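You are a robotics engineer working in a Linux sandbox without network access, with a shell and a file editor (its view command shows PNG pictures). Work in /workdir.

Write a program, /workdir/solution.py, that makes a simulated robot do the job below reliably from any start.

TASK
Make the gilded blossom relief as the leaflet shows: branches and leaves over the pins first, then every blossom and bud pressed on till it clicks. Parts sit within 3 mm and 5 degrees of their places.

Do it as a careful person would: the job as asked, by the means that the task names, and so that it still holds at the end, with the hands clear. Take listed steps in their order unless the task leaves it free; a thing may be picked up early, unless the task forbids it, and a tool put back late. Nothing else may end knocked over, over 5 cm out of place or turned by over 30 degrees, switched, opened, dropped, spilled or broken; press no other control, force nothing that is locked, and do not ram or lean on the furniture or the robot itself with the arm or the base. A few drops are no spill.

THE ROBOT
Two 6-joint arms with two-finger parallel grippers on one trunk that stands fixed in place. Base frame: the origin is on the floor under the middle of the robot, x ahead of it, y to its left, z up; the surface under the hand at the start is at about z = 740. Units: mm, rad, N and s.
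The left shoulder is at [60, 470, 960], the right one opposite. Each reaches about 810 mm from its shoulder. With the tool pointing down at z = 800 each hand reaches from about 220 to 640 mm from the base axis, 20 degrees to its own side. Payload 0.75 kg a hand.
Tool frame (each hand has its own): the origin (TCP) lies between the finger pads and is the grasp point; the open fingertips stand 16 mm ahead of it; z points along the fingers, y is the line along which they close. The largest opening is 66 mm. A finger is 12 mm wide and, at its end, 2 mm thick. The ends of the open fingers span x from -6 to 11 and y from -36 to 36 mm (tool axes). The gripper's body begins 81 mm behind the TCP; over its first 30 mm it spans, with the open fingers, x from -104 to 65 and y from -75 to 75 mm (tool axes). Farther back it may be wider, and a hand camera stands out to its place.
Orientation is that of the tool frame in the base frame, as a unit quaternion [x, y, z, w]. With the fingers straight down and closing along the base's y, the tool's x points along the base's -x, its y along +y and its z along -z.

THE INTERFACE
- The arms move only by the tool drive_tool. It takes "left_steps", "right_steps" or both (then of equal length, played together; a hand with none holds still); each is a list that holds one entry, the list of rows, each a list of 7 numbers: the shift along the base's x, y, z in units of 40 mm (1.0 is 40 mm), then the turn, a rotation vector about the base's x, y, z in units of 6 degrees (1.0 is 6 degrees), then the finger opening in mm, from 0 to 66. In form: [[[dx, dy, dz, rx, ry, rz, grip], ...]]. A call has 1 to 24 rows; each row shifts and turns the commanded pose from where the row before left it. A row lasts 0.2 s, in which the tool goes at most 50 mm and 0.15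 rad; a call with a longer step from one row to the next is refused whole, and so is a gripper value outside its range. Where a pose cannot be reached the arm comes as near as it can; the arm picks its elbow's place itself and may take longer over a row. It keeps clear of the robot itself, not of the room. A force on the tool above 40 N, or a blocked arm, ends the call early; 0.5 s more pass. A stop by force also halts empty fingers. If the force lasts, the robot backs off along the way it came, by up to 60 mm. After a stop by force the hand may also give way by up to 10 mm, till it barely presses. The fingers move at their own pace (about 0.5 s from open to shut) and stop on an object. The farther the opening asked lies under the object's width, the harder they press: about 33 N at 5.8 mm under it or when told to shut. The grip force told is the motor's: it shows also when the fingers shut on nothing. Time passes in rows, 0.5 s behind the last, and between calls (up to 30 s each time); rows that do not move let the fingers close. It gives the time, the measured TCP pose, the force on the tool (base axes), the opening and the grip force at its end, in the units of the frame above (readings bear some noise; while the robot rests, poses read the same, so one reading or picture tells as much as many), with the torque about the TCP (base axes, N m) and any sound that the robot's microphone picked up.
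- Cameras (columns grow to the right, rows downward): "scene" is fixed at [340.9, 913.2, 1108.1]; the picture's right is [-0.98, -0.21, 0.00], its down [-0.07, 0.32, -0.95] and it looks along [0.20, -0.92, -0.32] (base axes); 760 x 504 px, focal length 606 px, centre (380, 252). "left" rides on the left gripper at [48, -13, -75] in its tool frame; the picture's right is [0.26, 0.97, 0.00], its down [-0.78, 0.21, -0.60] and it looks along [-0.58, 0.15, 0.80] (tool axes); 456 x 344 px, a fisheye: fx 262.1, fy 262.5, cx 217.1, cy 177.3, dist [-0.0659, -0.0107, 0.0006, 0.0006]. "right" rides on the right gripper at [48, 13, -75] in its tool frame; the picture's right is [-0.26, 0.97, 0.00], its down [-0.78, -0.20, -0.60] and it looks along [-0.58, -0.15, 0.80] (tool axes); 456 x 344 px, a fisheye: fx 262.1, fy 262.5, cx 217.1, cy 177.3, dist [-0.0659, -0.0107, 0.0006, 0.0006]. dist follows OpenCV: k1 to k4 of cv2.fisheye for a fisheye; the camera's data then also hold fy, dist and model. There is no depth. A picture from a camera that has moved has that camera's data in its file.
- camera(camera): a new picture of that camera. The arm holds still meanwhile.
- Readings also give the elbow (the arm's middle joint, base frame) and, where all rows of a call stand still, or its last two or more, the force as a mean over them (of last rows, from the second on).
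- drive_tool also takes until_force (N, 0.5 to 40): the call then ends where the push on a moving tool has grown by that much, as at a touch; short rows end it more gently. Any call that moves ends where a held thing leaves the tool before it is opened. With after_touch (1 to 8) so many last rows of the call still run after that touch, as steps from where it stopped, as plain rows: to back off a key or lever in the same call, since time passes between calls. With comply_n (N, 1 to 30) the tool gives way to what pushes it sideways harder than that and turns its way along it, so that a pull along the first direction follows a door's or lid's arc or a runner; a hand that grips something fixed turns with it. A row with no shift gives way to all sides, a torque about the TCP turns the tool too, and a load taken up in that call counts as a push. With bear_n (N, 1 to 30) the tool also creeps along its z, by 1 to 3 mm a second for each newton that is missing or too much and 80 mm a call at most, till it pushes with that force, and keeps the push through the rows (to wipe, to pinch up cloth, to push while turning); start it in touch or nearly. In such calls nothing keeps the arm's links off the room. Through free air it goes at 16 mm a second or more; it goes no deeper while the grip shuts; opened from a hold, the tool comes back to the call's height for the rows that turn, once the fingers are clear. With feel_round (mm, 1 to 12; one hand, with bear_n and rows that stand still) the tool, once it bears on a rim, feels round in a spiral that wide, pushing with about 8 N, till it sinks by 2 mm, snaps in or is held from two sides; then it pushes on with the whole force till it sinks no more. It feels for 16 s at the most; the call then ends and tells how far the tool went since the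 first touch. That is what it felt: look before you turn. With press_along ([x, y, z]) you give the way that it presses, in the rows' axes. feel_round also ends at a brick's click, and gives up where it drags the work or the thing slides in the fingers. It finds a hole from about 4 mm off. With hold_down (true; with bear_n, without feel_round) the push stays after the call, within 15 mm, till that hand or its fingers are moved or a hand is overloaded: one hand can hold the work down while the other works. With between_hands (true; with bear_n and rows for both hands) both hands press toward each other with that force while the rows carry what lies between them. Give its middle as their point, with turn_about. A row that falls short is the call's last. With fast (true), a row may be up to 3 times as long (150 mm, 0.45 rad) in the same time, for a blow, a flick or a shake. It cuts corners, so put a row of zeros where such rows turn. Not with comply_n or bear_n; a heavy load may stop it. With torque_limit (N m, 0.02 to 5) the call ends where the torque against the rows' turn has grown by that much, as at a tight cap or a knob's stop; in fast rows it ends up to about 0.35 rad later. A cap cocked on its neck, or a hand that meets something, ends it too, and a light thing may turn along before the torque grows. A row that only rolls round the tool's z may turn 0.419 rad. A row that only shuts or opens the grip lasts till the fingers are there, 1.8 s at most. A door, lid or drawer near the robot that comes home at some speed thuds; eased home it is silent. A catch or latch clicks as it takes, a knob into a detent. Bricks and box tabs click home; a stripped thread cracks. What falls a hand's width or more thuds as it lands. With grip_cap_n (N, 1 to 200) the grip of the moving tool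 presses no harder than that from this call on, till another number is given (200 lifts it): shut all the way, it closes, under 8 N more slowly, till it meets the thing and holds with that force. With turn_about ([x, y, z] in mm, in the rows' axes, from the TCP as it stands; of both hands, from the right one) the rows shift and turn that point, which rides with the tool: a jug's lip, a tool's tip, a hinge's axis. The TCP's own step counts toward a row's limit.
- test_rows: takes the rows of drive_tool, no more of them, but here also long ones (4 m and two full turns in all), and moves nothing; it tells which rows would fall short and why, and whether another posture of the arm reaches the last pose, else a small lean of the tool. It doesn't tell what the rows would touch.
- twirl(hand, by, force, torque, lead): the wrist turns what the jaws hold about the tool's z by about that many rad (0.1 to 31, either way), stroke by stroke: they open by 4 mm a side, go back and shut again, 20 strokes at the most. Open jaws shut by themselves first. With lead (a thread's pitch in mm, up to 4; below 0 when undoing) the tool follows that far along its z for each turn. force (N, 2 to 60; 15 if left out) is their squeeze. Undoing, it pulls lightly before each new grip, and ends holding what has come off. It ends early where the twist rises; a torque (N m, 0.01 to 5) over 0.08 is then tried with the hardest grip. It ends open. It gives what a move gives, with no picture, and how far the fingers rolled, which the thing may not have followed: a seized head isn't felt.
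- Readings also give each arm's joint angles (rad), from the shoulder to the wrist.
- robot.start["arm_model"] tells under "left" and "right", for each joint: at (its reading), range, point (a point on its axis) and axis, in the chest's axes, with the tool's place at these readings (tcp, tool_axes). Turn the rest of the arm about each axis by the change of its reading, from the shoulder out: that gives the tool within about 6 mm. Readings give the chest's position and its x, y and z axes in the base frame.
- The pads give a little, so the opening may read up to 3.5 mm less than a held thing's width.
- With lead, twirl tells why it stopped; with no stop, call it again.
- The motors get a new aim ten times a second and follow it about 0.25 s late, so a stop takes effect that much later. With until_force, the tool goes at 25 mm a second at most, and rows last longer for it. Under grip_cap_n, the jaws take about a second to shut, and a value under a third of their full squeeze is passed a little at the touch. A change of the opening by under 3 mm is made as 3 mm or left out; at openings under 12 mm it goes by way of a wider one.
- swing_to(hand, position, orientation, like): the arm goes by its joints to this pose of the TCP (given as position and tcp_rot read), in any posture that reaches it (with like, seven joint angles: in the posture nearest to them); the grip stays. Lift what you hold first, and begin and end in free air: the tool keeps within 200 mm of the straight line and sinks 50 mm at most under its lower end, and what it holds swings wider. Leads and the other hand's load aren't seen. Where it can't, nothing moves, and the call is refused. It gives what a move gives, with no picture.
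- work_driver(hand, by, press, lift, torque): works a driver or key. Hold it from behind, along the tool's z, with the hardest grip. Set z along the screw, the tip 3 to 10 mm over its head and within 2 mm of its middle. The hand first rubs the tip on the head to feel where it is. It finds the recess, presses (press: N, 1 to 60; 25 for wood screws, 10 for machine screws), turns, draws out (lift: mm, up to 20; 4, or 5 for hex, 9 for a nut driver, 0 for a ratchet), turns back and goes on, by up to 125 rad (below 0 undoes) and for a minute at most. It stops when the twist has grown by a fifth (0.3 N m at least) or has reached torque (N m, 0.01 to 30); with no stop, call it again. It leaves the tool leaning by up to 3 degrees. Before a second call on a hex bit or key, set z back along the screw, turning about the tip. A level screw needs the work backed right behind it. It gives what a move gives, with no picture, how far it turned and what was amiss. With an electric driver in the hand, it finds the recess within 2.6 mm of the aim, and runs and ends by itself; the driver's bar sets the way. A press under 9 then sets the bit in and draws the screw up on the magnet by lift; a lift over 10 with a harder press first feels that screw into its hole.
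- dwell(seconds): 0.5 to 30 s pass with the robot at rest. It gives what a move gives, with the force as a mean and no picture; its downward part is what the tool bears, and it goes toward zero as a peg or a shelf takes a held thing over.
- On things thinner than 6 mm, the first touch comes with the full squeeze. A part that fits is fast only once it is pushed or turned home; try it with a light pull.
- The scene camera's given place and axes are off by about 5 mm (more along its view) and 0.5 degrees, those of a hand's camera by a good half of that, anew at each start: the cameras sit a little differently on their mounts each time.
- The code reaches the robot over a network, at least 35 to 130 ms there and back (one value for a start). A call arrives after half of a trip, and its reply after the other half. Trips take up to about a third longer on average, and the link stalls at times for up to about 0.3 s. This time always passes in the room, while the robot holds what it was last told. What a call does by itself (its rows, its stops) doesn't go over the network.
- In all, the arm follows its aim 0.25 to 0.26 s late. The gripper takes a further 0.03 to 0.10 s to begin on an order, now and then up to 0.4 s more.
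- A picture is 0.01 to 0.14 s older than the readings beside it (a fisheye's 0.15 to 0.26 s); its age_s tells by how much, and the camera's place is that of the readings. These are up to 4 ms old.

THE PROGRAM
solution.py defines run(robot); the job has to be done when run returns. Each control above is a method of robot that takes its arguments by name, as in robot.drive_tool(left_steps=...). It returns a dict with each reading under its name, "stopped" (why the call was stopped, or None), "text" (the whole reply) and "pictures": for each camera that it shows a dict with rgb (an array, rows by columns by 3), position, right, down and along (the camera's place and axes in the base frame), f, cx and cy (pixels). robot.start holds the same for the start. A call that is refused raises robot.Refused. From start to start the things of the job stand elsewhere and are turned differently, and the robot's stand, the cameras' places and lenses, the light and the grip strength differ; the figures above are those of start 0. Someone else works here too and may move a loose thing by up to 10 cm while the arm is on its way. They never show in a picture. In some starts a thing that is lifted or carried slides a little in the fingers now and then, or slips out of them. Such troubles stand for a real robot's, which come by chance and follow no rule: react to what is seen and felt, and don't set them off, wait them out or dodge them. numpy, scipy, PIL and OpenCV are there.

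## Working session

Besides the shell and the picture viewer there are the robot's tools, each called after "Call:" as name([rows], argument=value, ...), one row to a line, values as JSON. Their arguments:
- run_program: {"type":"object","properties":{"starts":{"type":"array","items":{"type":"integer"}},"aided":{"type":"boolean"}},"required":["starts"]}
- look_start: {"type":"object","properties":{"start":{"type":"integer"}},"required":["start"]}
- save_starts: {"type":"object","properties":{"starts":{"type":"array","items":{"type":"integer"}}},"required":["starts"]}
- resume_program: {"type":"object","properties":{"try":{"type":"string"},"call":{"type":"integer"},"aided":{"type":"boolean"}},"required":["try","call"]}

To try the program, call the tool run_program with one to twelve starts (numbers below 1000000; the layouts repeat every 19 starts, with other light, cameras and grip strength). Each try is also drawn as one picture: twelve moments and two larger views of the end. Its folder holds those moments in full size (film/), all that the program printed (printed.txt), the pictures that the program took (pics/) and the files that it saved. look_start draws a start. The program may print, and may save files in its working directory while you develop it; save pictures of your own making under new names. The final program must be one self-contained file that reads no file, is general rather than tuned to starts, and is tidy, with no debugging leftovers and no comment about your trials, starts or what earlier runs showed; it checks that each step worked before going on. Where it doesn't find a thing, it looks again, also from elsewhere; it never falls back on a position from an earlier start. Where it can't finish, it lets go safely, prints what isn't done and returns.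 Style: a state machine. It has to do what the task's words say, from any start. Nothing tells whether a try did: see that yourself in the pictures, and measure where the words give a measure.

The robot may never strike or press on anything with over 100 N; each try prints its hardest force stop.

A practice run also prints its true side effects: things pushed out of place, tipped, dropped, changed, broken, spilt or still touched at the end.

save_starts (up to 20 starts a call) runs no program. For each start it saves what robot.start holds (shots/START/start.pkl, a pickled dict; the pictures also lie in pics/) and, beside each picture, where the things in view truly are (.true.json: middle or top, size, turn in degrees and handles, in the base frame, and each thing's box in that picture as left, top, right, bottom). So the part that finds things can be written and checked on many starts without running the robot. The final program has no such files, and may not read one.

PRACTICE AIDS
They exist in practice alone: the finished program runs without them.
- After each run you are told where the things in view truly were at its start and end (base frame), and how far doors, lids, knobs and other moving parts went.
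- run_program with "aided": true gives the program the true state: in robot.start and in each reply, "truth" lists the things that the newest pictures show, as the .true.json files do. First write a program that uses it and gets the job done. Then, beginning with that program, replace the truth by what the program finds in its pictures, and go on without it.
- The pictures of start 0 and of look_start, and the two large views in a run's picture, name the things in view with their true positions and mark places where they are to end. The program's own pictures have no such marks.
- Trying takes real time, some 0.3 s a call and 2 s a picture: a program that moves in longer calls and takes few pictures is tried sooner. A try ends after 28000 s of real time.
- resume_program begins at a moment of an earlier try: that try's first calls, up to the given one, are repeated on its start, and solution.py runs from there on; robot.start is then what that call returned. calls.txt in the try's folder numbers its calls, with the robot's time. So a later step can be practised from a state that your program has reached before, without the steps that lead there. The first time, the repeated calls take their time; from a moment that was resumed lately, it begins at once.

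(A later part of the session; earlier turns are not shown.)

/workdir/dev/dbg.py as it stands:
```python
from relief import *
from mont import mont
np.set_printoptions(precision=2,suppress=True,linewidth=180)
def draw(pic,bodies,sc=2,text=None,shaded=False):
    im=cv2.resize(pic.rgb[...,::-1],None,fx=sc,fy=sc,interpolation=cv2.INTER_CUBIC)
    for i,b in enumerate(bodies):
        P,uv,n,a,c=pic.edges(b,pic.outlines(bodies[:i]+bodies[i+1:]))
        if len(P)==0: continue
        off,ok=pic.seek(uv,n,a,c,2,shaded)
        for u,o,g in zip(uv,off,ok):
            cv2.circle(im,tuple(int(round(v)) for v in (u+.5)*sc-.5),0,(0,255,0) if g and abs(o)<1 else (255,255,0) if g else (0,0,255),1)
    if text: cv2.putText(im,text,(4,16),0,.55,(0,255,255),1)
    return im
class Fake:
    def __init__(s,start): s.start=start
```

Call:
run_program(starts=[424,425,426,427,428,429,430,431,432,433,434,435])

```text
start 424: the program ran to its end; ended at 1399 s after 1152 calls; force stops 0; side effects: none; picture: runs/060_start424/film.png
truly, at the start (base frame, mm): gilded panel middle [524.0, 9.0, 758.0], turned -92.0 degrees; thick branch middle [341.0, 263.0, 744.0], turned -97.0 degrees; long branch middle [600.0, 310.0, 744.0], turned -143.0 degrees; forked branch middle [516.0, 468.0, 744.0], turned -90.0 degrees; bent branch middle [533.0, 282.0, 744.0], turned -84.0 degrees; leaf rosette middle [663.0, 229.0, 744.0], turned -99.0 degrees; leaf rosette middle [690.0, 295.0, 744.0], turned -65.0 degrees; leaf rosette middle [671.0, 430.0, 744.0], turned -62.0 degrees; white blossom middle [419.0, -208.0, 747.0], turned -72.0 degrees; white blossom middle [514.0, -257.0, 747.0], turned -47.0 degrees; white blossom middle [641.0, -273.0, 747.0], turned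 -23.0 degrees; white blossom middle [521.0, -455.0, 747.0], turned 18.0 degrees; white blossom middle [689.0, -196.0, 747.0], turned 41.0 degrees; pink blossom middle [434.0, -289.0, 747.0], turned 40.0 degrees; pink blossom middle [444.0, -358.0, 747.0], turned 94.0 degrees; pink blossom middle [570.0, -195.0, 747.0], turned 144.0 degrees
truly, at the end (base frame, mm): gilded panel middle [518.0, 5.0, 758.0], turned -94.0 degrees; thick branch middle [464.0, 90.0, 764.0], turned -94.0 degrees; long branch middle [552.0, -60.0, 764.0], turned -94.0 degrees; forked branch middle [550.0, 81.0, 764.0], turned -94.0 degrees; bent branch middle [471.0, -52.0, 764.0], turned -94.0 degrees; leaf rosette middle [579.0, 20.0, 764.0], turned -96.0 degrees; leaf rosette middle [511.0, -79.0, 764.0], turned -154.0 degrees; leaf rosette middle [434.0, 52.0, 764.0], turned -154.0 degrees; white blossom middle [462.0, -16.0, 776.0], turned -23.0 degrees; white blossom middle [457.0, 115.0, 776.0], turned 50.0 degrees; white blossom middle [487.0, 53.0, 776.0], turned 122.0 degrees; white blossom middle [579.0, 76.0, 776.0], turned 50.0 degrees; pink blossom middle [525.0, -15.0, 776.0], turned -95.0 degrees; red bud middle [512.0, -80.0, 778.0], turned -145.0 degrees; red bud middle [580.0, 21.0, 778.0], turned -108.0 degrees; red bud middle [435.0, 52.0, 778.0], turned -41.0 degrees
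The relief is made.

start 425: the program ran to its end; ended at 1362 s after 1173 calls; force stops 0; side effects: none; picture: runs/060_start425/film.png
truly, at the start (base frame, mm): gilded panel middle [495.0, 49.0, 758.0], turned -89.0 degrees; thick branch middle [436.0, 299.0, 744.0], turned -121.0 degrees; long branch middle [594.0, 317.0, 744.0], turned -124.0 degrees; forked branch middle [385.0, 481.0, 744.0], turned -89.0 degrees; bent branch middle [524.0, 327.0, 744.0], turned -112.0 degrees; leaf rosette middle [677.0, 100.0, 744.0], turned -59.0 degrees; leaf rosette middle [662.0, 250.0, 744.0], turned -88.0 degrees; leaf rosette middle [695.0, 389.0, 744.0], turned -69.0 degrees; white blossom middle [409.0, -205.0, 747.0], turned -92.0 degrees; white blossom middle [519.0, -253.0, 747.0], turned -42.0 degrees; white blossom middle [703.0, -312.0, 747.0], turned -50.0 degrees; white blossom middle [430.0, -340.0, 747.0], turned 8.0 degrees; white blossom middle [650.0, -221.0, 747.0], turned 48.0 degrees; pink blossom middle [369.0, -262.0, 747.0], turned 100.0 degrees; pink blossom middle [488.0, -348.0, 747.0], turned 107.0 degrees; pink blossom middle [510.0, -141.0, 747.0], turned 132.0 degrees
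truly, at the end (base frame, mm): gilded panel middle [492.0, 37.0, 758.0], turned -79.0 degrees; thick branch middle [418.0, 105.0, 764.0], turned -79.0 degrees; long branch middle [541.0, -18.0, 764.0], turned -79.0 degrees; forked branch middle [503.0, 118.0, 764.0], turned -79.0 degrees; bent branch middle [462.0, -31.0, 764.0], turned -79.0 degrees; leaf rosette middle [507.0, -47.0, 764.0], turned -140.0 degrees; leaf rosette middle [547.0, 67.0, 764.0], turned -139.0 degrees; leaf rosette middle [399.0, 60.0, 764.0], turned 161.0 degrees; white blossom middle [555.0, -28.0, 776.0], turned -8.0 degrees; white blossom middle [450.0, 75.0, 776.0], turned 64.0 degrees; white blossom middle [533.0, 120.0, 776.0], turned -7.0 degrees; white blossom middle [443.0, 2.0, 776.0], turned 65.0 degrees; white blossom middle [404.0, 127.0, 776.0], turned 138.0 degrees; pink blossom middle [459.0, -61.0, 776.0], turned -152.0 degrees; pink blossom middle [504.0, 18.0, 776.0], turned -152.0 degrees; pink blossom middle [581.0, 23.0, 776.0], turned 137.0 degrees
The relief is made.

start 426: the program ran to its end; ended at 1444 s after 1151 calls; force stops 0; side effects: none; picture: runs/060_start426/film.png
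truly, at the start (base frame, mm): gilded panel middle [491.0, 0.0, 758.0], turned -93.0 degrees; thick branch middle [329.0, 292.0, 744.0], turned -143.0 degrees; long branch middle [610.0, 270.0, 744.0], turned -144.0 degrees; forked branch middle [469.0, 462.0, 744.0], turned -82.0 degrees; bent branch middle [476.0, 279.0, 744.0], turned -108.0 degrees; leaf rosette middle [676.0, 185.0, 744.0], turned -78.0 degrees; leaf rosette middle [707.0, 294.0, 744.0], turned -87.0 degrees; leaf rosette middle [644.0, 376.0, 744.0], turned -64.0 degrees; white blossom middle [318.0, -85.0, 747.0], turned -74.0 degrees; white blossom middle [512.0, -266.0, 747.0], turned -48.0 degrees; white blossom middle [683.0, -340.0, 747.0], turned -23.0 degrees; white blossom middle [311.0, -294.0, 747.0], turned 13.0 degrees; white blossom middle [652.0, -134.0, 747.0], turned 8.0 degrees; pink blossom middle [449.0, -255.0, 747.0], turned 94.0 degrees; pink blossom middle [460.0, -356.0, 747.0], turned 73.0 degrees; pink blossom middle [612.0, -205.0, 747.0], turned 105.0 degrees
truly, at the end (base frame, mm): gilded panel middle [488.0, -11.0, 758.0], turned -90.0 degrees; thick branch middle [426.0, 69.0, 764.0], turned -90.0 degrees; long branch middle [526.0, -73.0, 764.0], turned -90.0 degrees; forked branch middle [512.0, 67.0, 764.0], turned -90.0 degrees; bent branch middle [446.0, -71.0, 764.0], turned -90.0 degrees; leaf rosette middle [488.0, -96.0, 764.0], turned -150.0 degrees; leaf rosette middle [547.0, 9.0, 764.0], turned -150.0 degrees; leaf rosette middle [400.0, 28.0, 764.0], turned -149.0 degrees; white blossom middle [453.0, 34.0, 776.0], turned -16.0 degrees; white blossom middle [538.0, -85.0, 776.0], turned 54.0 degrees; white blossom middle [433.0, -36.0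, 776.0], turned 54.0 degrees; white blossom middle [542.0, 65.0, 776.0], turned 127.0 degrees; pink blossom middle [438.0, -101.0, 776.0], turned 126.0 degrees; pink blossom middle [482.0, 77.0, 776.0], turned 127.0 degrees; red bud middle [548.0, 10.0, 778.0], turned -116.0 degrees; red bud middle [400.0, 29.0, 778.0], turned -47.0 degrees
The relief is made.

start 427: the program ran to its end; ended at 1623 s after 1362 calls; force stops 0; side effects: none; picture: runs/060_start427/film.png
truly, at the start (base frame, mm): gilded panel middle [494.0, 41.0, 758.0], turned -95.0 degrees; thick branch middle [314.0, 287.0, 744.0], turned -86.0 degrees; long branch middle [641.0, 328.0, 744.0], turned -108.0 degrees; forked branch middle [444.0, 442.0, 744.0], turned -90.0 degrees; bent branch middle [478.0, 300.0, 744.0], turned -103.0 degrees; leaf rosette middle [677.0, 177.0, 744.0], turned -80.0 degrees; leaf rosette middle [696.0, 241.0, 744.0], turned -37.0 degrees; leaf rosette middle [728.0, 326.0, 744.0], turned -71.0 degrees; white blossom middle [325.0, -106.0, 747.0], turned -75.0 degrees; white blossom middle [425.0, -167.0, 747.0], turned -39.0 degrees; white blossom middle [629.0, -312.0, 747.0], turned -54.0 degrees; white blossom middle [466.0, -403.0, 747.0], turned 7.0 degrees; white blossom middle [655.0, -149.0, 747.0], turned 25.0 degrees; pink blossom middle [459.0, -293.0, 747.0], turned 103.0 degrees; pink blossom middle [551.0, -256.0, 747.0], turned 94.0 degrees; pink blossom middle [575.0, -172.0, 747.0], turned 127.0 degrees
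truly, at the end (base frame, mm): gilded panel middle [489.0, 38.0, 758.0], turned -91.0 degrees; thick branch middle [429.0, 119.0, 764.0], turned -91.0 degrees; long branch middle [527.0, -26.0, 764.0], turned -91.0 degrees; forked branch middle [515.0, 115.0, 764.0], turned -91.0 degrees; bent branch middle [446.0, -23.0, 764.0], turned -91.0 degrees; leaf rosette middle [488.0, -48.0, 764.0], turned 78.0 degrees; leaf rosette middle [402.0, 78.0, 764.0], turned -90.0 degrees; leaf rosette middle [549.0, 57.0, 764.0], turned -90.0 degrees; white blossom middle [455.0, 83.0, 776.0], turned -18.0 degrees; white blossom middle [434.0, 13.0, 776.0], turned -19.0 degrees; white blossom middle [420.0, 144.0, 776.0], turned 54.0 degrees; white blossom middle [538.0, -37.0, 776.0], turned 125.0 degrees; white blossom middle [545.0, 112.0, 776.0], turned 126.0 degrees; pink blossom middle [497.0, 18.0, 776.0], turned -163.0 degrees; pink blossom middle [485.0, 126.0, 776.0], turned 125.0 degrees; pink blossom middle [526.0, 162.0, 776.0], turned -162.0 degrees
The relief is made.

start 428: the program ran to its end; ended at 1728 s after 1347 calls; force stops 0; side effects: none; picture: runs/060_start428/film.png
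truly, at the start (base frame, mm): gilded panel middle [506.0, 25.0, 758.0], turned -103.0 degrees; thick branch middle [322.0, 291.0, 744.0], turned -107.0 degrees; long branch middle [621.0, 318.0, 744.0], turned -140.0 degrees; forked branch middle [579.0, 472.0, 744.0], turned -72.0 degrees; bent branch middle [559.0, 303.0, 744.0], turned -110.0 degrees; leaf rosette middle [712.0, 207.0, 744.0], turned -106.0 degrees; leaf rosette middle [734.0, 280.0, 744.0], turned -56.0 degrees; leaf rosette middle [776.0, 375.0, 744.0], turned -4.0 degrees; white blossom middle [406.0, -192.0, 747.0], turned -88.0 degrees; white blossom middle [517.0, -263.0, 747.0], turned -56.0 degrees; white blossom middle [574.0, -339.0, 747.0], turned -47.0 degrees; white blossom middle [429.0, -422.0, 747.0], turned 0.0 degrees; white blossom middle [662.0, -243.0, 747.0], turned 24.0 degrees; pink blossom middle [456.0, -268.0, 747.0], turned 89.0 degrees; pink blossom middle [635.0, -351.0, 747.0], turned 118.0 degrees; pink blossom middle [587.0, -192.0, 747.0], turned 110.0 degrees
truly, at the end (base frame, mm): gilded panel middle [505.0, 24.0, 758.0], turned -94.0 degrees; thick branch middle [450.0, 108.0, 764.0], turned -94.0 degrees; long branch middle [539.0, -42.0, 764.0], turned -94.0 degrees; forked branch middle [535.0, 99.0, 764.0], turned -94.0 degrees; bent branch middle [459.0, -34.0, 764.0], turned -93.0 degrees; leaf rosette middle [420.0, 69.0, 764.0], turned -93.0 degrees; leaf rosette middle [499.0, -62.0, 764.0], turned -154.0 degrees; leaf rosette middle [565.0, 39.0, 764.0], turned -153.0 degrees; white blossom middle [473.0, 71.0, 776.0], turned -21.0 degrees; white blossom middle [449.0, 2.0, 776.0], turned -22.0 degrees; white blossom middle [442.0, 133.0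, 776.0], turned 51.0 degrees; white blossom middle [550.0, -54.0, 776.0], turned 122.0 degrees; white blossom middle [565.0, 95.0, 776.0], turned 51.0 degrees; pink blossom middle [511.0, 3.0, 776.0], turned -166.0 degrees; pink blossom middle [549.0, 146.0, 776.0], turned -166.0 degrees; pink blossom middle [505.0, 112.0, 776.0], turned 122.0 degrees
The relief is made.

start 429: the program ran to its end; ended at 1547 s after 1266 calls; force stops 0; side effects: none; picture: runs/060_start429/film.png
truly, at the start (base frame, mm): gilded panel middle [559.0, 9.0, 758.0], turned -88.0 degrees; thick branch middle [307.0, 187.0, 744.0], turned -99.0 degrees; long branch middle [615.0, 318.0, 744.0], turned -145.0 degrees; forked branch middle [599.0, 494.0, 744.0], turned -103.0 degrees; bent branch middle [434.0, 259.0, 744.0], turned -71.0 degrees; leaf rosette middle [707.0, 215.0, 744.0], turned -93.0 degrees; leaf rosette middle [554.0, 377.0, 744.0], turned -36.0 degrees; leaf rosette middle [702.0, 360.0, 744.0], turned -31.0 degrees; white blossom middle [404.0, -82.0, 747.0], turned -103.0 degrees; white blossom middle [396.0, -199.0, 747.0], turned -35.0 degrees; white blossom middle [663.0, -314.0, 747.0], turned -9.0 degrees; white blossom middle [511.0, -434.0, 747.0], turned 29.0 degrees; white blossom middle [649.0, -190.0, 747.0], turned 19.0 degrees; pink blossom middle [312.0, -182.0, 747.0], turned 54.0 degrees; pink blossom middle [493.0, -350.0, 747.0], turned 107.0 degrees; pink blossom middle [583.0, -190.0, 747.0], turned 113.0 degrees
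truly, at the end (base frame, mm): gilded panel middle [552.0, 4.0, 758.0], turned -92.0 degrees; thick branch middle [495.0, 87.0, 764.0], turned -92.0 degrees; long branch middle [588.0, -61.0, 764.0], turned -92.0 degrees; forked branch middle [581.0, 80.0, 764.0], turned -92.0 degrees; bent branch middle [507.0, -55.0, 764.0], turned -92.0 degrees; leaf rosette middle [548.0, -81.0, 764.0], turned -154.0 degrees; leaf rosette middle [467.0, 47.0, 764.0], turned -92.0 degrees; leaf rosette middle [613.0, 21.0, 764.0], turned -91.0 degrees; white blossom middle [496.0, -19.0, 776.0], turned -93.0 degrees; white blossom middle [599.0, -73.0, 776.0], turned 51.0 degrees; white blossom middle [487.0, 112.0, 776.0], turned 50.0 degrees; white blossom middle [519.0, 50.0, 776.0], turned 124.0 degrees; pink blossom middle [559.0, -16.0, 776.0], turned 123.0 degrees; pink blossom middle [498.0, -84.0, 776.0], turned -165.0 degrees; pink blossom middle [593.0, 127.0, 776.0], turned -165.0 degrees; pink blossom middle [551.0, 92.0, 776.0], turned -164.0 degrees
The relief is made.

start 430: the program ran to its end; ended at 1528 s after 1321 calls; force stops 0; side effects: none; picture: runs/060_start430/film.png
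truly, at the start (base frame, mm): gilded panel middle [542.0, 21.0, 758.0], turned -92.0 degrees; thick branch middle [396.0, 304.0, 744.0], turned -130.0 degrees; long branch middle [631.0, 309.0, 744.0], turned -115.0 degrees; forked branch middle [594.0, 466.0, 744.0], turned -81.0 degrees; bent branch middle [512.0, 306.0, 744.0], turned -91.0 degrees; leaf rosette middle [699.0, 138.0, 744.0], turned -87.0 degrees; leaf rosette middle [760.0, 298.0, 744.0], turned -42.0 degrees; leaf rosette middle [750.0, 387.0, 744.0], turned -57.0 degrees; white blossom middle [449.0, -211.0, 747.0], turned -91.0 degrees; white blossom middle [388.0, -171.0, 747.0], turned -83.0 degrees; white blossom middle [587.0, -338.0, 747.0], turned -32.0 degrees; white blossom middle [515.0, -382.0, 747.0], turned 5.0 degrees; white blossom middle [642.0, -225.0, 747.0], turned 36.0 degrees; pink blossom middle [444.0, -314.0, 747.0], turned 40.0 degrees; pink blossom middle [461.0, -371.0, 747.0], turned 102.0 degrees; pink blossom middle [571.0, -182.0, 747.0], turned 96.0 degrees
truly, at the end (base frame, mm): gilded panel middle [539.0, 6.0, 758.0], turned -92.0 degrees; thick branch middle [481.0, 89.0, 764.0], turned -92.0 degrees; long branch middle [575.0, -58.0, 764.0], turned -92.0 degrees; forked branch middle [567.0, 83.0, 764.0], turned -92.0 degrees; bent branch middle [494.0, -53.0, 764.0], turned -92.0 degrees; leaf rosette middle [599.0, 24.0, 764.0], turned 147.0 degrees; leaf rosette middle [535.0, -79.0, 764.0], turned -152.0 degrees; leaf rosette middle [453.0, 49.0, 764.0], turned -152.0 degrees; white blossom middle [586.0, -71.0, 776.0], turned -20.0 degrees; white blossom middle [506.0, 52.0, 776.0], turned -20.0 degrees; white blossom middle [473.0, 114.0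, 776.0], turned 53.0 degrees; white blossom middle [483.0, -17.0, 776.0], turned 51.0 degrees; white blossom middle [597.0, 79.0, 776.0], turned 51.0 degrees; pink blossom middle [546.0, -14.0, 776.0], turned 123.0 degrees; pink blossom middle [485.0, -82.0, 776.0], turned -165.0 degrees; pink blossom middle [537.0, 94.0, 776.0], turned 123.0 degrees
The relief is made.

start 431: the program ran to its end; ended at 1741 s after 1472 calls; force stops 0; side effects: none; picture: runs/060_start431/film.png
truly, at the start (base frame, mm): gilded panel middle [532.0, 11.0, 758.0], turned -87.0 degrees; thick branch middle [301.0, 255.0, 744.0], turned -133.0 degrees; long branch middle [633.0, 343.0, 744.0], turned -97.0 degrees; forked branch middle [355.0, 453.0, 744.0], turned -73.0 degrees; bent branch middle [494.0, 343.0, 744.0], turned -106.0 degrees; leaf rosette middle [690.0, 172.0, 744.0], turned -71.0 degrees; leaf rosette middle [710.0, 256.0, 744.0], turned -77.0 degrees; leaf rosette middle [581.0, 251.0, 744.0], turned -13.0 degrees; white blossom middle [313.0, -88.0, 747.0], turned -113.0 degrees; white blossom middle [515.0, -270.0, 747.0], turned -64.0 degrees; white blossom middle [663.0, -266.0, 747.0], turned 9.0 degrees; white blossom middle [368.0, -383.0, 747.0], turned -3.0 degrees; white blossom middle [666.0, -207.0, 747.0], turned 71.0 degrees; pink blossom middle [394.0, -231.0, 747.0], turned 59.0 degrees; pink blossom middle [571.0, -336.0, 747.0], turned 89.0 degrees; pink blossom middle [456.0, -201.0, 747.0], turned 95.0 degrees
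truly, at the end (base frame, mm): gilded panel middle [444.0, 20.0, 758.0], turned -85.0 degrees; thick branch middle [376.0, 95.0, 764.0], turned -85.0 degrees; long branch middle [488.0, -39.0, 764.0], turned -85.0 degrees; forked branch middle [462.0, 100.0, 764.0], turned -85.0 degrees; bent branch middle [408.0, -44.0, 764.0], turned -85.0 degrees; leaf rosette middle [452.0, -64.0, 764.0], turned -144.0 degrees; leaf rosette middle [353.0, 52.0, 764.0], turned 156.0 degrees; leaf rosette middle [501.0, 46.0, 764.0], turned -24.0 degrees; white blossom middle [501.0, -50.0, 776.0], turned -85.0 degrees; white blossom middle [405.0, 62.0, 776.0], turned 60.0 degrees; white blossom middle [365.0, 118.0, 776.0], turned 134.0 degrees; white blossom middle [492.0, 100.0, 776.0], turned 59.0 degrees; pink blossom middle [454.0, 1.0, 776.0], turned 131.0 degrees; pink blossom middle [431.0, 108.0, 776.0], turned 132.0 degrees; pink blossom middle [403.0, -74.0, 776.0], turned -157.0 degrees; pink blossom middle [468.0, 148.0, 776.0], turned -157.0 degrees
The relief is made.

start 432: the program ran to its end; ended at 1383 s after 1147 calls; force stops 0; side effects: none; picture: runs/060_start432/film.png
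truly, at the start (base frame, mm): gilded panel middle [493.0, 13.0, 758.0], turned -94.0 degrees; thick branch middle [391.0, 280.0, 744.0], turned -111.0 degrees; long branch middle [586.0, 327.0, 744.0], turned -99.0 degrees; forked branch middle [570.0, 452.0, 744.0], turned -86.0 degrees; bent branch middle [536.0, 294.0, 744.0], turned -72.0 degrees; leaf rosette middle [655.0, 188.0, 744.0], turned -75.0 degrees; leaf rosette middle [728.0, 256.0, 744.0], turned -54.0 degrees; leaf rosette middle [727.0, 337.0, 744.0], turned -43.0 degrees; white blossom middle [372.0, -194.0, 747.0], turned -120.0 degrees; white blossom middle [509.0, -275.0, 747.0], turned -41.0 degrees; white blossom middle [666.0, -312.0, 747.0], turned -8.0 degrees; white blossom middle [379.0, -291.0, 747.0], turned -10.0 degrees; white blossom middle [651.0, -190.0, 747.0], turned 6.0 degrees; pink blossom middle [443.0, -239.0, 747.0], turned 69.0 degrees; pink blossom middle [439.0, -299.0, 747.0], turned 81.0 degrees; pink blossom middle [669.0, -104.0, 747.0], turned 137.0 degrees
truly, at the end (base frame, mm): gilded panel middle [494.0, 1.0, 758.0], turned -91.0 degrees; thick branch middle [435.0, 83.0, 764.0], turned -91.0 degrees; long branch middle [531.0, -63.0, 764.0], turned -91.0 degrees; forked branch middle [521.0, 78.0, 764.0], turned -91.0 degrees; bent branch middle [450.0, -58.0, 764.0], turned -91.0 degrees; leaf rosette middle [554.0, 19.0, 764.0], turned -150.0 degrees; leaf rosette middle [491.0, -84.0, 764.0], turned -152.0 degrees; leaf rosette middle [407.0, 43.0, 764.0], turned -151.0 degrees; white blossom middle [438.0, -23.0, 776.0], turned -92.0 degrees; white blossom middle [460.0, 47.0, 776.0], turned 54.0 degrees; white blossom middle [426.0, 108.0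, 776.0], turned 54.0 degrees; white blossom middle [542.0, -75.0, 776.0], turned 53.0 degrees; white blossom middle [551.0, 75.0, 776.0], turned 53.0 degrees; pink blossom middle [578.0, -31.0, 776.0], turned 52.0 degrees; pink blossom middle [442.0, -88.0, 776.0], turned -164.0 degrees; pink blossom middle [533.0, 125.0, 776.0], turned -164.0 degrees
The relief is made.

start 433: the program ran to its end; ended at 1394 s after 1163 calls; force stops 0; side effects: none; picture: runs/060_start433/film.png
truly, at the start (base frame, mm): gilded panel middle [539.0, 13.0, 758.0], turned -88.0 degrees; thick branch middle [327.0, 253.0, 744.0], turned -98.0 degrees; long branch middle [629.0, 347.0, 744.0], turned -98.0 degrees; forked branch middle [379.0, 449.0, 744.0], turned -62.0 degrees; bent branch middle [484.0, 282.0, 744.0], turned -100.0 degrees; leaf rosette middle [672.0, 208.0, 744.0], turned -73.0 degrees; leaf rosette middle [725.0, 273.0, 744.0], turned -33.0 degrees; leaf rosette middle [586.0, 253.0, 744.0], turned -50.0 degrees; white blossom middle [453.0, -181.0, 747.0], turned -101.0 degrees; white blossom middle [511.0, -254.0, 747.0], turned -47.0 degrees; white blossom middle [644.0, -343.0, 747.0], turned -36.0 degrees; white blossom middle [375.0, -384.0, 747.0], turned 12.0 degrees; white blossom middle [642.0, -216.0, 747.0], turned 15.0 degrees; pink blossom middle [362.0, -279.0, 747.0], turned 92.0 degrees; pink blossom middle [493.0, -350.0, 747.0], turned 100.0 degrees; pink blossom middle [580.0, -193.0, 747.0], turned 114.0 degrees
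truly, at the end (base frame, mm): gilded panel middle [531.0, 6.0, 758.0], turned -90.0 degrees; thick branch middle [470.0, 87.0, 764.0], turned -90.0 degrees; long branch middle [569.0, -56.0, 764.0], turned -90.0 degrees; forked branch middle [556.0, 84.0, 764.0], turned -90.0 degrees; bent branch middle [488.0, -54.0, 764.0], turned -90.0 degrees; leaf rosette middle [530.0, -78.0, 764.0], turned -150.0 degrees; leaf rosette middle [590.0, 26.0, 764.0], turned -30.0 degrees; leaf rosette middle [443.0, 46.0, 764.0], turned -90.0 degrees; white blossom middle [581.0, -69.0, 776.0], turned -18.0 degrees; white blossom middle [496.0, 51.0, 776.0], turned 55.0 degrees; white blossom middle [461.0, 111.0, 776.0], turned 56.0 degrees; white blossom middle [476.0, -19.0, 776.0], turned 54.0 degrees; white blossom middle [586.0, 82.0, 776.0], turned 56.0 degrees; pink blossom middle [539.0, -14.0, 776.0], turned -162.0 degrees; pink blossom middle [616.0, -23.0, 776.0], turned 127.0 degrees; pink blossom middle [481.0, -84.0, 776.0], turned -163.0 degrees
The relief is made.

start 434: the program ran to its end; ended at 1643 s after 1416 calls; force stops 0; side effects: none; picture: runs/060_start434/film.png
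truly, at the start (base frame, mm): gilded panel middle [505.0, 29.0, 758.0], turned -82.0 degrees; thick branch middle [400.0, 292.0, 744.0], turned -112.0 degrees; long branch middle [646.0, 325.0, 744.0], turned -109.0 degrees; forked branch middle [381.0, 477.0, 744.0], turned -88.0 degrees; bent branch middle [527.0, 293.0, 744.0], turned -93.0 degrees; leaf rosette middle [678.0, 155.0, 744.0], turned -73.0 degrees; leaf rosette middle [703.0, 254.0, 744.0], turned -90.0 degrees; leaf rosette middle [735.0, 374.0, 744.0], turned -33.0 degrees; white blossom middle [327.0, -88.0, 747.0], turned -110.0 degrees; white blossom middle [430.0, -204.0, 747.0], turned -56.0 degrees; white blossom middle [607.0, -305.0, 747.0], turned -35.0 degrees; white blossom middle [322.0, -378.0, 747.0], turned 16.0 degrees; white blossom middle [682.0, -172.0, 747.0], turned 62.0 degrees; pink blossom middle [389.0, -277.0, 747.0], turned 83.0 degrees; pink blossom middle [503.0, -257.0, 747.0], turned 110.0 degrees; pink blossom middle [575.0, -173.0, 747.0], turned 136.0 degrees
truly, at the end (base frame, mm): gilded panel middle [494.0, 13.0, 758.0], turned -84.0 degrees; thick branch middle [425.0, 87.0, 764.0], turned -84.0 degrees; long branch middle [538.0, -46.0, 764.0], turned -84.0 degrees; forked branch middle [511.0, 93.0, 764.0], turned -84.0 degrees; bent branch middle [457.0, -51.0, 764.0], turned -84.0 degrees; leaf rosette middle [501.0, -72.0, 764.0], turned -145.0 degrees; leaf rosette middle [551.0, 38.0, 764.0], turned -144.0 degrees; leaf rosette middle [403.0, 44.0, 764.0], turned -84.0 degrees; white blossom middle [441.0, -18.0, 776.0], turned -86.0 degrees; white blossom middle [455.0, 54.0, 776.0], turned -12.0 degrees; white blossom middle [414.0, 111.0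, 776.0], turned 60.0 degrees; white blossom middle [551.0, -57.0, 776.0], turned 131.0 degrees; white blossom middle [541.0, 93.0, 776.0], turned 60.0 degrees; pink blossom middle [504.0, -6.0, 776.0], turned 131.0 degrees; pink blossom middle [480.0, 100.0, 776.0], turned 132.0 degrees; pink blossom middle [517.0, 141.0, 776.0], turned -156.0 degrees
The relief is made.

start 435: the program ran to its end; ended at 1407 s after 1211 calls; force stops 0; side effects: none; picture: runs/060_start435/film.png
truly, at the start (base frame, mm): gilded panel middle [554.0, 19.0, 758.0], turned -85.0 degrees; thick branch middle [341.0, 248.0, 744.0], turned -106.0 degrees; long branch middle [613.0, 306.0, 744.0], turned -105.0 degrees; forked branch middle [391.0, 416.0, 744.0], turned -66.0 degrees; bent branch middle [515.0, 296.0, 744.0], turned -94.0 degrees; leaf rosette middle [695.0, 224.0, 744.0], turned -101.0 degrees; leaf rosette middle [713.0, 287.0, 744.0], turned -76.0 degrees; leaf rosette middle [741.0, 372.0, 744.0], turned -53.0 degrees; white blossom middle [400.0, -158.0, 747.0], turned -91.0 degrees; white blossom middle [503.0, -258.0, 747.0], turned -49.0 degrees; white blossom middle [650.0, -295.0, 747.0], turned -58.0 degrees; white blossom middle [416.0, -332.0, 747.0], turned 12.0 degrees; white blossom middle [672.0, -200.0, 747.0], turned 45.0 degrees; pink blossom middle [333.0, -230.0, 747.0], turned 89.0 degrees; pink blossom middle [508.0, -322.0, 747.0], turned 66.0 degrees; pink blossom middle [598.0, -180.0, 747.0], turned 102.0 degrees
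truly, at the end (base frame, mm): gilded panel middle [546.0, 11.0, 758.0], turned -90.0 degrees; thick branch middle [485.0, 91.0, 764.0], turned -90.0 degrees; long branch middle [585.0, -52.0, 764.0], turned -90.0 degrees; forked branch middle [571.0, 88.0, 764.0], turned -90.0 degrees; bent branch middle [504.0, -50.0, 764.0], turned -90.0 degrees; leaf rosette middle [606.0, 31.0, 764.0], turned -149.0 degrees; leaf rosette middle [459.0, 50.0, 764.0], turned 150.0 degrees; leaf rosette middle [546.0, -74.0, 764.0], turned -150.0 degrees; white blossom middle [511.0, 55.0, 776.0], turned -17.0 degrees; white blossom middle [597.0, -64.0, 776.0], turned 54.0 degrees; white blossom middle [601.0, 86.0, 776.0], turned -18.0 degrees; white blossom middle [492.0, -15.0, 776.0], turned 54.0 degrees; pink blossom middle [554.0, -9.0, 776.0], turned 126.0 degrees; pink blossom middle [541.0, 99.0, 776.0], turned 54.0 degrees; pink blossom middle [497.0, -80.0, 776.0], turned -91.0 degrees; pink blossom middle [582.0, 136.0, 776.0], turned -163.0 degrees
The relief is made.
```

```bash
cd /workdir; mkdir -p dev/src_060; cp dev/src/*.py dev/src_060/; ls runs/060_start427; ls runs/060_start427/pics | grep png | sort -n | tail -50 | tr '\n' ' '; echo; tail -150 runs/060_start427/calls.txt | cut -c1-130; cat dev/z1.py
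```

```text
calls.txt
film
film.png
pics
printed.txt
solution.py
1077_right.png 1086_right.png 1094_right.png 1097_right.png 1101_right.png 1111_right.png 1117_right.png 1128_right.png 1137_right.png 1140_right.png 1143_right.png 1153_right.png 1159_right.png 1169_right.png 1178_right.png 1182_right.png 1185_right.png 1192_right.png 1195_right.png 1214_right.png 1222_right.png 1225_right.png 1228_right.png 1235_right.png 1239_right.png 1257_right.png 1265_right.png 1268_right.png 1271_right.png 1275_right.png 1279_right.png 1282_right.png 1285_right.png 1293_right.png 1298_right.png 1324_right.png 1336_right.png 1345_right.png 1348_right.png 1351_right.png 1354_right.png 1357_right.png 1360_right.png 1363_right.png 1366_right.png 1386_right.png 1389_right.png 1406_right.png 1409_right.png 1424_right.png 
1213 1435.4 s camera
1214 1436.2 s drive_tool
1215 1441.5 s drive_tool
1216 1443.5 s drive_tool
1217 1443.6 s camera
1218 1444.3 s drive_tool
1219 1451.0 s drive_tool
1220 1451.0 s camera
1221 1451.8 s drive_tool
1222 1453.4 s drive_tool
1223 1453.4 s camera
1224 1454.2 s drive_tool
1225 1455.4 s drive_tool
1226 1456.6 s drive_tool
1227 1457.7 s drive_tool
1228 1459.1 s drive_tool
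1229 1460.3 s drive_tool
1230 1462.8 s drive_tool
1231 1462.9 s camera
1232 1463.7 s drive_tool
1233 1465.4 s drive_tool
1234 1466.4 s drive_tool
1235 1467.4 s drive_tool
1236 1467.4 s camera
1237 1468.2 s drive_tool
1238 1469.5 s drive_tool
1239 1470.5 s drive_tool
1240 1471.5 s drive_tool
1241 1472.7 s drive_tool
1242 1473.6 s drive_tool
1243 1474.8 s drive_tool
1244 1475.8 s drive_tool
1245 1476.9 s drive_tool
1246 1477.9 s drive_tool
1247 1478.9 s drive_tool
1248 1479.8 s drive_tool
1249 1480.8 s drive_tool
1250 1481.8 s drive_tool
1251 1482.9 s drive_tool
1252 1483.9 s drive_tool
1253 1485.1 s drive_tool
1254 1486.0 s drive_tool
1255 1487.0 s drive_tool
1256 1488.0 s drive_tool
1257 1489.0 s drive_tool
1258 1489.9 s drive_tool
1259 1491.1 s drive_tool
1260 1492.1 s drive_tool
1261 1492.1 s camera
1262 1492.9 s drive_tool
1263 1494.3 s drive_tool
1264 1495.5 s drive_tool
1265 1496.4 s drive_tool
1266 1497.4 s drive_tool
1267 1498.6 s drive_tool
1268 1499.7 s drive_tool
1269 1500.9 s drive_tool
1270 1502.3 s drive_tool
1271 1503.2 s drive_tool
1272 1504.2 s drive_tool
1273 1504.3 s camera
1274 1505.0 s drive_tool
1275 1506.4 s drive_tool
1276 1507.6 s drive_tool
1277 1508.8 s drive_tool
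1278 1509.9 s drive_tool
1279 1510.9 s drive_tool
1280 1511.9 s drive_tool
1281 1512.8 s drive_tool
1282 1512.9 s camera
1283 1513.7 s drive_tool
1284 1515.6 s drive_tool
1285 1515.7 s camera
1286 1516.5 s drive_tool
1287 1520.0 s drive_tool
1288 1520.0 s camera
1289 1520.8 s drive_tool
1290 1524.1 s drive_tool
1291 1524.2 s camera
1292 1524.9 s drive_tool
1293 1527.3 s drive_tool
1294 1527.3 s camera
1295 1528.1 s drive_tool
1296 1530.5 s drive_tool
1297 1530.5 s camera
1298 1531.3 s drive_tool
1299 1533.5 s drive_tool
1300 1533.5 s camera
1301 1534.3 s drive_tool
1302 1536.9 s drive_tool
1303 1537.0 s camera
1304 1537.8 s drive_tool
1305 1543.1 s drive_tool
1306 1543.9 s drive_tool
1307 1545.9 s drive_tool
1308 1547.0 s drive_tool
1309 1547.8 s drive_tool
1310 1549.4 s drive_tool
1311 1550.9 s drive_tool
1312 1552.7 s drive_tool
1313 1554.3 s drive_tool
1314 1555.8 s drive_tool
1315 1557.2 s drive_tool
1316 1558.4 s drive_tool
1317 1559.6 s drive_tool
1318 1560.7 s drive_tool
1319 1561.9 s drive_tool
1320 1567.3 s drive_tool
1321 1568.4 s drive_tool
1322 1568.5 s camera
1323 1569.3 s drive_tool
1324 1570.8 s drive_tool
1325 1570.8 s camera
1326 1571.6 s drive_tool
1327 1574.6 s drive_tool
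1328 1576.5 s drive_tool
1329 1577.7 s drive_tool
1330 1578.5 s drive_tool
1331 1580.0 s drive_tool
1332 1581.6 s drive_tool
1333 1583.4 s drive_tool
1334 1585.2 s drive_tool
1335 1586.7 s drive_tool
1336 1588.1 s drive_tool
1337 1589.1 s drive_tool
1338 1590.2 s drive_tool
1339 1591.4 s drive_tool
1340 1592.6 s drive_tool
1341 1594.3 s drive_tool
1342 1594.4 s camera
1343 1595.2 s drive_tool
1344 1596.6 s drive_tool
1345 1596.7 s camera
1346 1597.4 s drive_tool
1347 1600.2 s drive_tool
1348 1602.2 s drive_tool
1349 1603.3 s drive_tool
1350 1604.1 s drive_tool
1351 1605.7 s drive_tool
1352 1607.0 s drive_tool
1353 1608.8 s drive_tool
1354 1610.4 s drive_tool
1355 1611.3 s drive_tool
1356 1612.5 s drive_tool
1357 1613.7 s drive_tool
1358 1614.8 s drive_tool
1359 1617.2 s drive_tool
1360 1617.2 s camera
1361 1618.0 s drive_tool
1362 1623.2 s drive_tool
"""leaf yaws over time from a run's pictures"""
import sys,glob,json,os
from dbg import *
run=sys.argv[1]; lo=int(sys.argv[2]); hi=int(sys.argv[3]) if len(sys.argv)>3 else 10**9
fs=sorted(glob.glob('../runs/%s/pics/*t.png'%run),key=lambda f:int(os.path.basename(f).split('_')[0]))
br=[s for k in BRANCHES for s in moved(k.solids,shift(*k.middle,FACE))]
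for f in fs:
    n=int(os.path.basename(f).split('_')[0])
    if not lo<=n<=hi: continue
    d=json.load(open(f[:-3]+'json')); d['rgb']=cv2.imread(f)[...,::-1]; p=Picture(d); cam=p.told
    poses=[pose@t for _,pose in p.candidates(PANEL,cam,740,(450,0),280,2) for t in PANEL.turns]+[flat(360,-32,740,-np.pi/2)]
    ms=[p.match(PANEL.solids+br,inv(cam)@P,spread(.06,.06,.1,15,15,10),widest=24) for P in poses if abs(wrap(yaw_of(P)+np.pi/2))<1]
    m=max(ms,key=lambda m:m.merit)
    if m.score<.4 or m.agreeing<40: continue
    m=p.match(PANEL.solids+br,m.pose,spread(.02,.02,.02,5,5,5),widest=6)
    out=[]
    for u,v in LEAF_PINS:
        best=None
        for y in (0,.2,-.2,.4,-.4):
            q=p.match(LEAF.solids,m.pose@flat(u,v,FACE,y),spread(.02,.02,.15,1,1,1.5),[(PANEL.solids+br,m.pose)])
            if best is None or q.merit>best.merit: best=q
        e=inv(m.pose@shift(u,v,FACE))@best.pose
        out.append('%5.1f (%.2f %3d)'%((yaw_of(e)/DEG+30)%60-30,best.score,best.agreeing) if best.score>.45 and best.agreeing>20 else ' '*16)
    print(os.path.basename(f).ljust(15),'%.2f'%m.score,(cam@m.pose)[:2,3].round(),' | '.join(out),flush=True)
```

View /workdir/runs/060_start427/film.png

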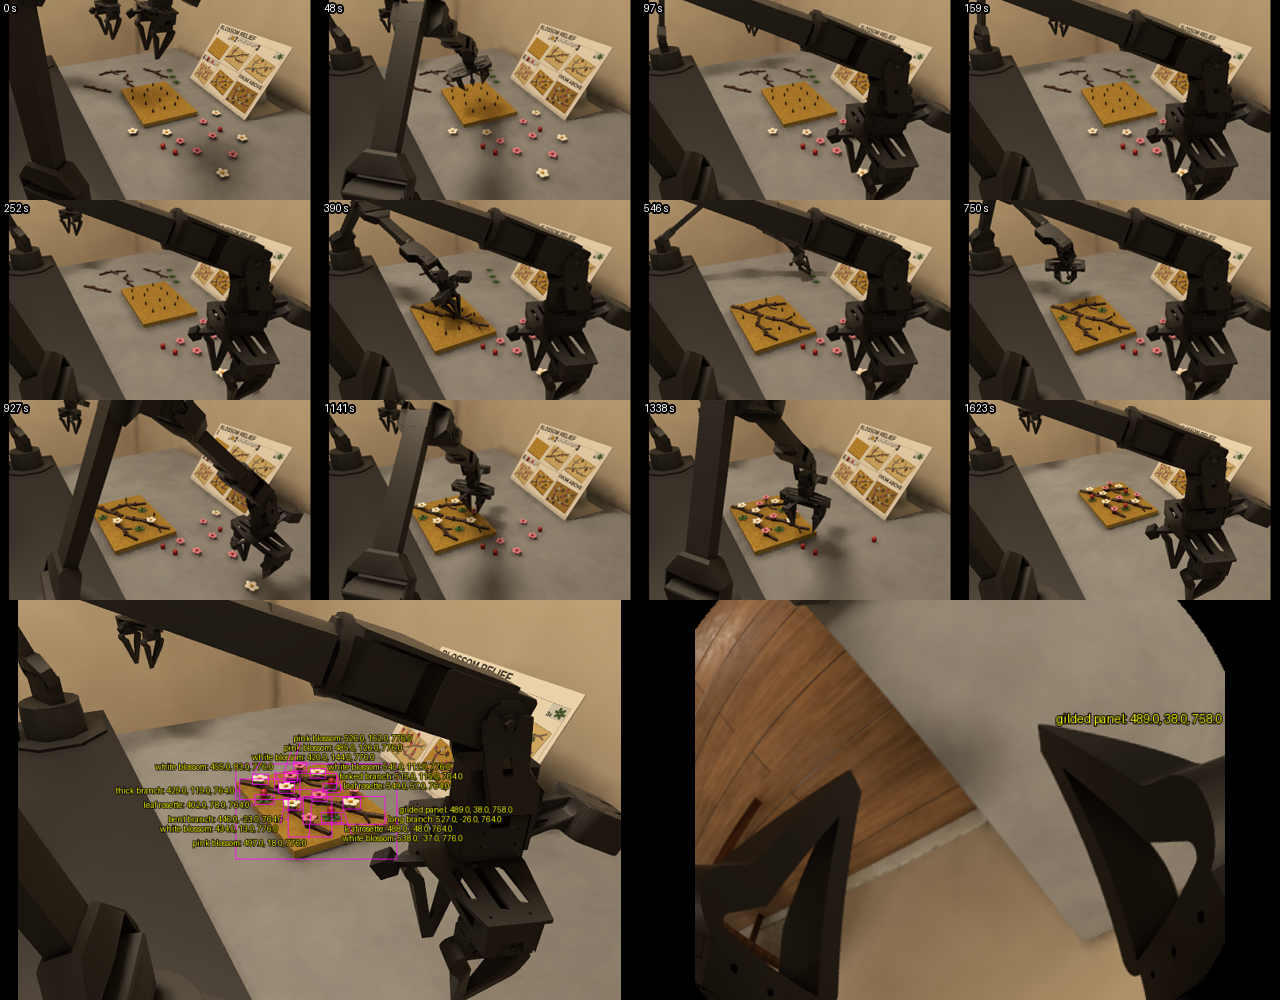

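```bash
cd /workdir/dev; python3 z1.py 060_start427 640 2>&1 | cut -c1-110; grep -n "def check_place" -A42 src/e_scene.py; grep -n "class Place" -A32 src/e_scene.py
```

```text
642_left.png    0.48 [345. -34.]                  |                  |  -2.8 (0.80  52)
660_left.png    0.80 [346. -21.]                  |                  |                 
663_left.png    0.77 [346. -22.]                  |                  |                 
687_left.png    0.85 [346. -21.]                  |  -0.3 (0.96 210) |                 
690_left.png    0.78 [330. -25.]   0.3 (0.88  98) |                  |   0.3 (0.87  88)
693_left.png    0.92 [338. -22.]   0.0 (0.92 109) |   0.1 (0.86 105) |                 
712_right.png   0.61 [349. -38.]                  |   0.1 (0.93 154) |                 
716_right.png   0.55 [347. -38.]                  |   0.2 (0.95 173) |                 
720_right.png   0.56 [347. -37.]                  |  -0.0 (0.94 167) |                 
731_right.png   0.54 [347. -37.]                  |   0.2 (0.90 169) |                 
741_right.png   0.74 [348. -38.]                  |   0.1 (0.93 156) |                 
755_right.png   0.52 [342. -47.]   0.1 (0.77  90) |                  |                 
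759_right.png   0.46 [340. -47.]   0.1 (0.79  95) |   0.2 (0.59 124) |                 
780_right.png   0.70 [341. -47.]   0.1 (0.86 102) |                  |                 
797_right.png   0.59 [353. -39.]   0.4 (0.92 146) |                  |   0.4 (0.90 150)
800_right.png   0.51 [352. -39.]   1.3 (0.92 125) |                  |   0.5 (0.87 161)
812_right.png   0.50 [351. -38.]   0.8 (0.94 100) |                  |   0.5 (0.61 122)
821_right.png   0.70 [353. -39.]   0.3 (0.89 138) |                  |   0.3 (0.82 146)
836_right.png   0.81 [359. -36.]                  |                  |                 
844_right.png   0.82 [359. -36.]                  |                  |                 
848_right.png   0.66 [358. -35.]                  |                  |                 
858_right.png   0.57 [358. -34.]                  |                  |                 
866_right.png   0.77 [359. -36.]                  |                  |                 
893_right.png   0.47 [306. -54.]  -4.2 (0.62  25) |  20.9 (0.53  24) |                 
909_right.png   0.82 [356. -48.]   0.7 (0.95 125) |                  |                 
913_right.png   0.80 [355. -47.]   0.7 (0.94 178) |                  |                 
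937_right.png   0.78 [355. -47.]   0.8 (0.94 132) |                  |                 
952_right.png   0.66 [347. -52.]   0.2 (0.93 167) |                  |                 
955_right.png   0.62 [345. -50.]   0.2 (0.93 187) |                  |                 
970_right.png   0.60 [345. -51.]  -0.0 (0.92 183) |                  |                 
1013_right.png  0.43 [339. -39.]                  |   0.0 (0.93 175) |   0.2 (0.76  69)
1031_right.png  0.40 [339. -38.]                  |  -0.1 (0.96 203) |  -0.6 (0.80  71)
1060_right.png  0.58 [339. -39.]                  |   0.2 (0.92 176) |  -0.3 (0.80  72)
1074_right.png  0.45 [347. -44.]   0.9 (0.59  86) |   0.2 (0.84  49) |                 
1077_right.png  0.42 [346. -44.]                  |   0.1 (0.86  36) |                 
1094_right.png  0.56 [347. -44.]   0.1 (0.55  86) |                  |                 
1111_right.png  0.60 [359. -44.]   0.3 (0.89 107) |                  |                 
1117_right.png  0.53 [357. -43.]   0.2 (0.92 116) |                  |                 
1137_right.png  0.60 [357. -43.]   0.1 (0.89 109) |                  |                 
1153_right.png  0.70 [358. -46.]                  |                  |                 
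1265_right.png  0.54 [353. -37.]                  |  -0.1 (0.73  27) |   0.1 (0.69 154)
1293_right.png  0.59 [351. -51.]   0.2 (0.88 179) |                  |                 
1298_right.png  0.56 [348. -49.]   0.1 (0.67 153) |                  |                 
1324_right.png  0.59 [349. -49.]   0.2 (0.71 163) |                  |                 
1345_right.png  0.64 [350. -50.]   0.3 (0.65 140) |                  |                 
1348_right.png  0.58 [357. -48.]   0.6 (0.56  66) |                  |                 
1351_right.png  0.51 [344. -51.]   1.0 (0.61  55) |   0.2 (0.74  98) |   0.1 (0.61  55)
1354_right.png  0.52 [351. -51.]   0.1 (0.67 114) |                  |   0.5 (0.54  59)
1357_right.png  0.55 [355. -38.]  -0.4 (0.62  60) |                  |   0.1 (0.68 116)
1360_right.png  0.60 [358. -48.]   0.3 (0.84  21) |                  |                 
1366_right.png  0.57 [351. -49.]  -0.2 (0.63  69) |   0.2 (0.65  63) |                 
1386_right.png  0.60 [420. -35.]   0.4 (0.64  69) |  -0.4 (0.67  67) |                 
1389_right.png  0.60 [417. -37.]   0.2 (0.63  69) |  -0.5 (0.70  80) |                 
1406_right.png  0.64 [488.  -4.]  -0.0 (0.74  67) |  -0.3 (0.62  80) |   0.3 (0.62  69)
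1409_right.png  0.63 [487.  -5.]  -1.0 (0.69  65) |  -0.8 (0.66  85) |   0.3 (0.65  73)
1424_right.png  0.64 [495.  29.]   1.3 (0.67  61) | -11.3 (0.67  90) |  -0.1 (0.70  81)
248:    def check_place(self, view, place):
249-        """Tells whether the part on a place sits down on its pins, and notes its turn, which takes a near view."""
250-        if view.panel is None:
251-            return False
252-        kind, panel = place.kind, inv(view.camera) @ view.panel
253-        seat, others = panel @ place.filled, [(self.relief(place), panel)]
254-        if kind in PETALLED and norm(seat[:3, 3]) > 235:
255-            return False
256-        doubt = spread(.03, .03, 1e-3 if kind is BUD else .05, 1, 1, 2)
257-        match = Match(seat, doubt)
258-        for turn in (0, .25, -.25, .5) if kind in PETALLED else (0,):
259-            if match.score < .8:
260-                rival = view.picture.match(kind.solids, seat @ frame(rz(turn * kind.period)), doubt, others)
261-                match = max(match, rival, key=lambda fit: fit.merit)
262-        error = inv(seat) @ match.pose
263-        if (match.score < .55 or match.agreeing < 25 or norm(error[:2, 3]) > 2.5 or abs(error[2, 3]) > 3
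264-                or lean_of(error) > 4 * DEG):
265-            return False
266-        if kind in PETALLED:
267-            place.filled = place.filled @ frame(rz(wrap(yaw_of(error), kind.period)))
268-        return True
269-
270-    def fit_held(self, view, hold):
271-        """Fits a part between the fingers, near where it was gripped or, if it has slid, farther off."""
272-        def fit(tool_twist, slack, depth, widest):
273-            guess = view.arm.fingers @ shift(middle) @ twist(np.array(tool_twist, float)) @ shift(-middle) @ hold.anchor
274-            doubt = spread(np.array([.03, .03, 1e-3 if kind is BUD else .03, 1.5, 1.5]) * slack, depth)
275-            return view.picture.match(kind.solids, guess, doubt, behind, widest, shaded=True)
276-
277-        kind = hold.kind
278-        middle = apply(hold.anchor, [0, 0, kind.level]) if kind not in BRANCHES else TIP
279-        behind = [(self.relief(), inv(view.camera) @ self.panel)]
280-        match = fit([0] * 6, 1, hold.depth_doubt, 6)
281-        if match.score < .75:
282-            rivals = [fit([0, lean, turn, x, 0, z], 3, 3, 10) for lean, turn, x, z in SLIDES]
283-            best = max(rivals, key=lambda rival: rival.merit)
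284-            match = best if best.merit > 1.15 * match.merit else match
285-        if match.score > .45:
286-            hold.see(inv(view.arm.fingers) @ match.pose)
287-        return match.score > .45
288-
289-    def on_panel(self, point, margin=0.):
290-        return (abs(apply(inv(self.panel), point)[..., :2]) < HALF_PANEL + margin).all(-1)
14:class Place:
15-    """Where a part belongs, in the panel's axes; `filled` is the pose in which a part has been seen there."""
16-
17-    def __init__(self, kind, u, v, z):
18-        self.kind, self.pose = kind, shift(u, v, z)
19-        self.filled, self.clicked, self.presses, self.twists = None, False, 0, 0
20-
21-    @property
22-    def askew(self):
23-        """How far the part on it is turned from the way the leaflet shows."""
24-        return 0. if self.filled is None else wrap(yaw_of(self.filled), self.kind.period)
25-
26-    def sits_on(self, pin):
27-        return norm(self.kind.holes + self.pose[:2, 3] - pin).min() < 1
28-
29-    def __str__(self):
30-        return '%s at (%.0f, %.0f)' % (self.kind.name, *self.pose[:2, 3])
31-
32-
33-class Hold:
34-    """A part's pose in the tool's axes. A picture tells its depth badly, so fits start from an anchor."""
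35-
36-    def __init__(self, kind, pose):
37-        self.kind, self.pose, self.anchor, self.depth_doubt, self.gauged = kind, pose, pose, 1., False
38-
39-    def see(self, pose):
40-        """Takes a fitted pose; a part that has slid gets a new anchor."""
41-        slide = untwist(inv(self.anchor) @ pose)
42-        if norm(slide[:3]) > .06 or norm(slide[3:]) > 3:
43-            self.anchor, self.depth_doubt, self.gauged = pose, 1.5, False
44-        self.pose = pose
45-
46-    def gauge(self, eye, lower_by):
```

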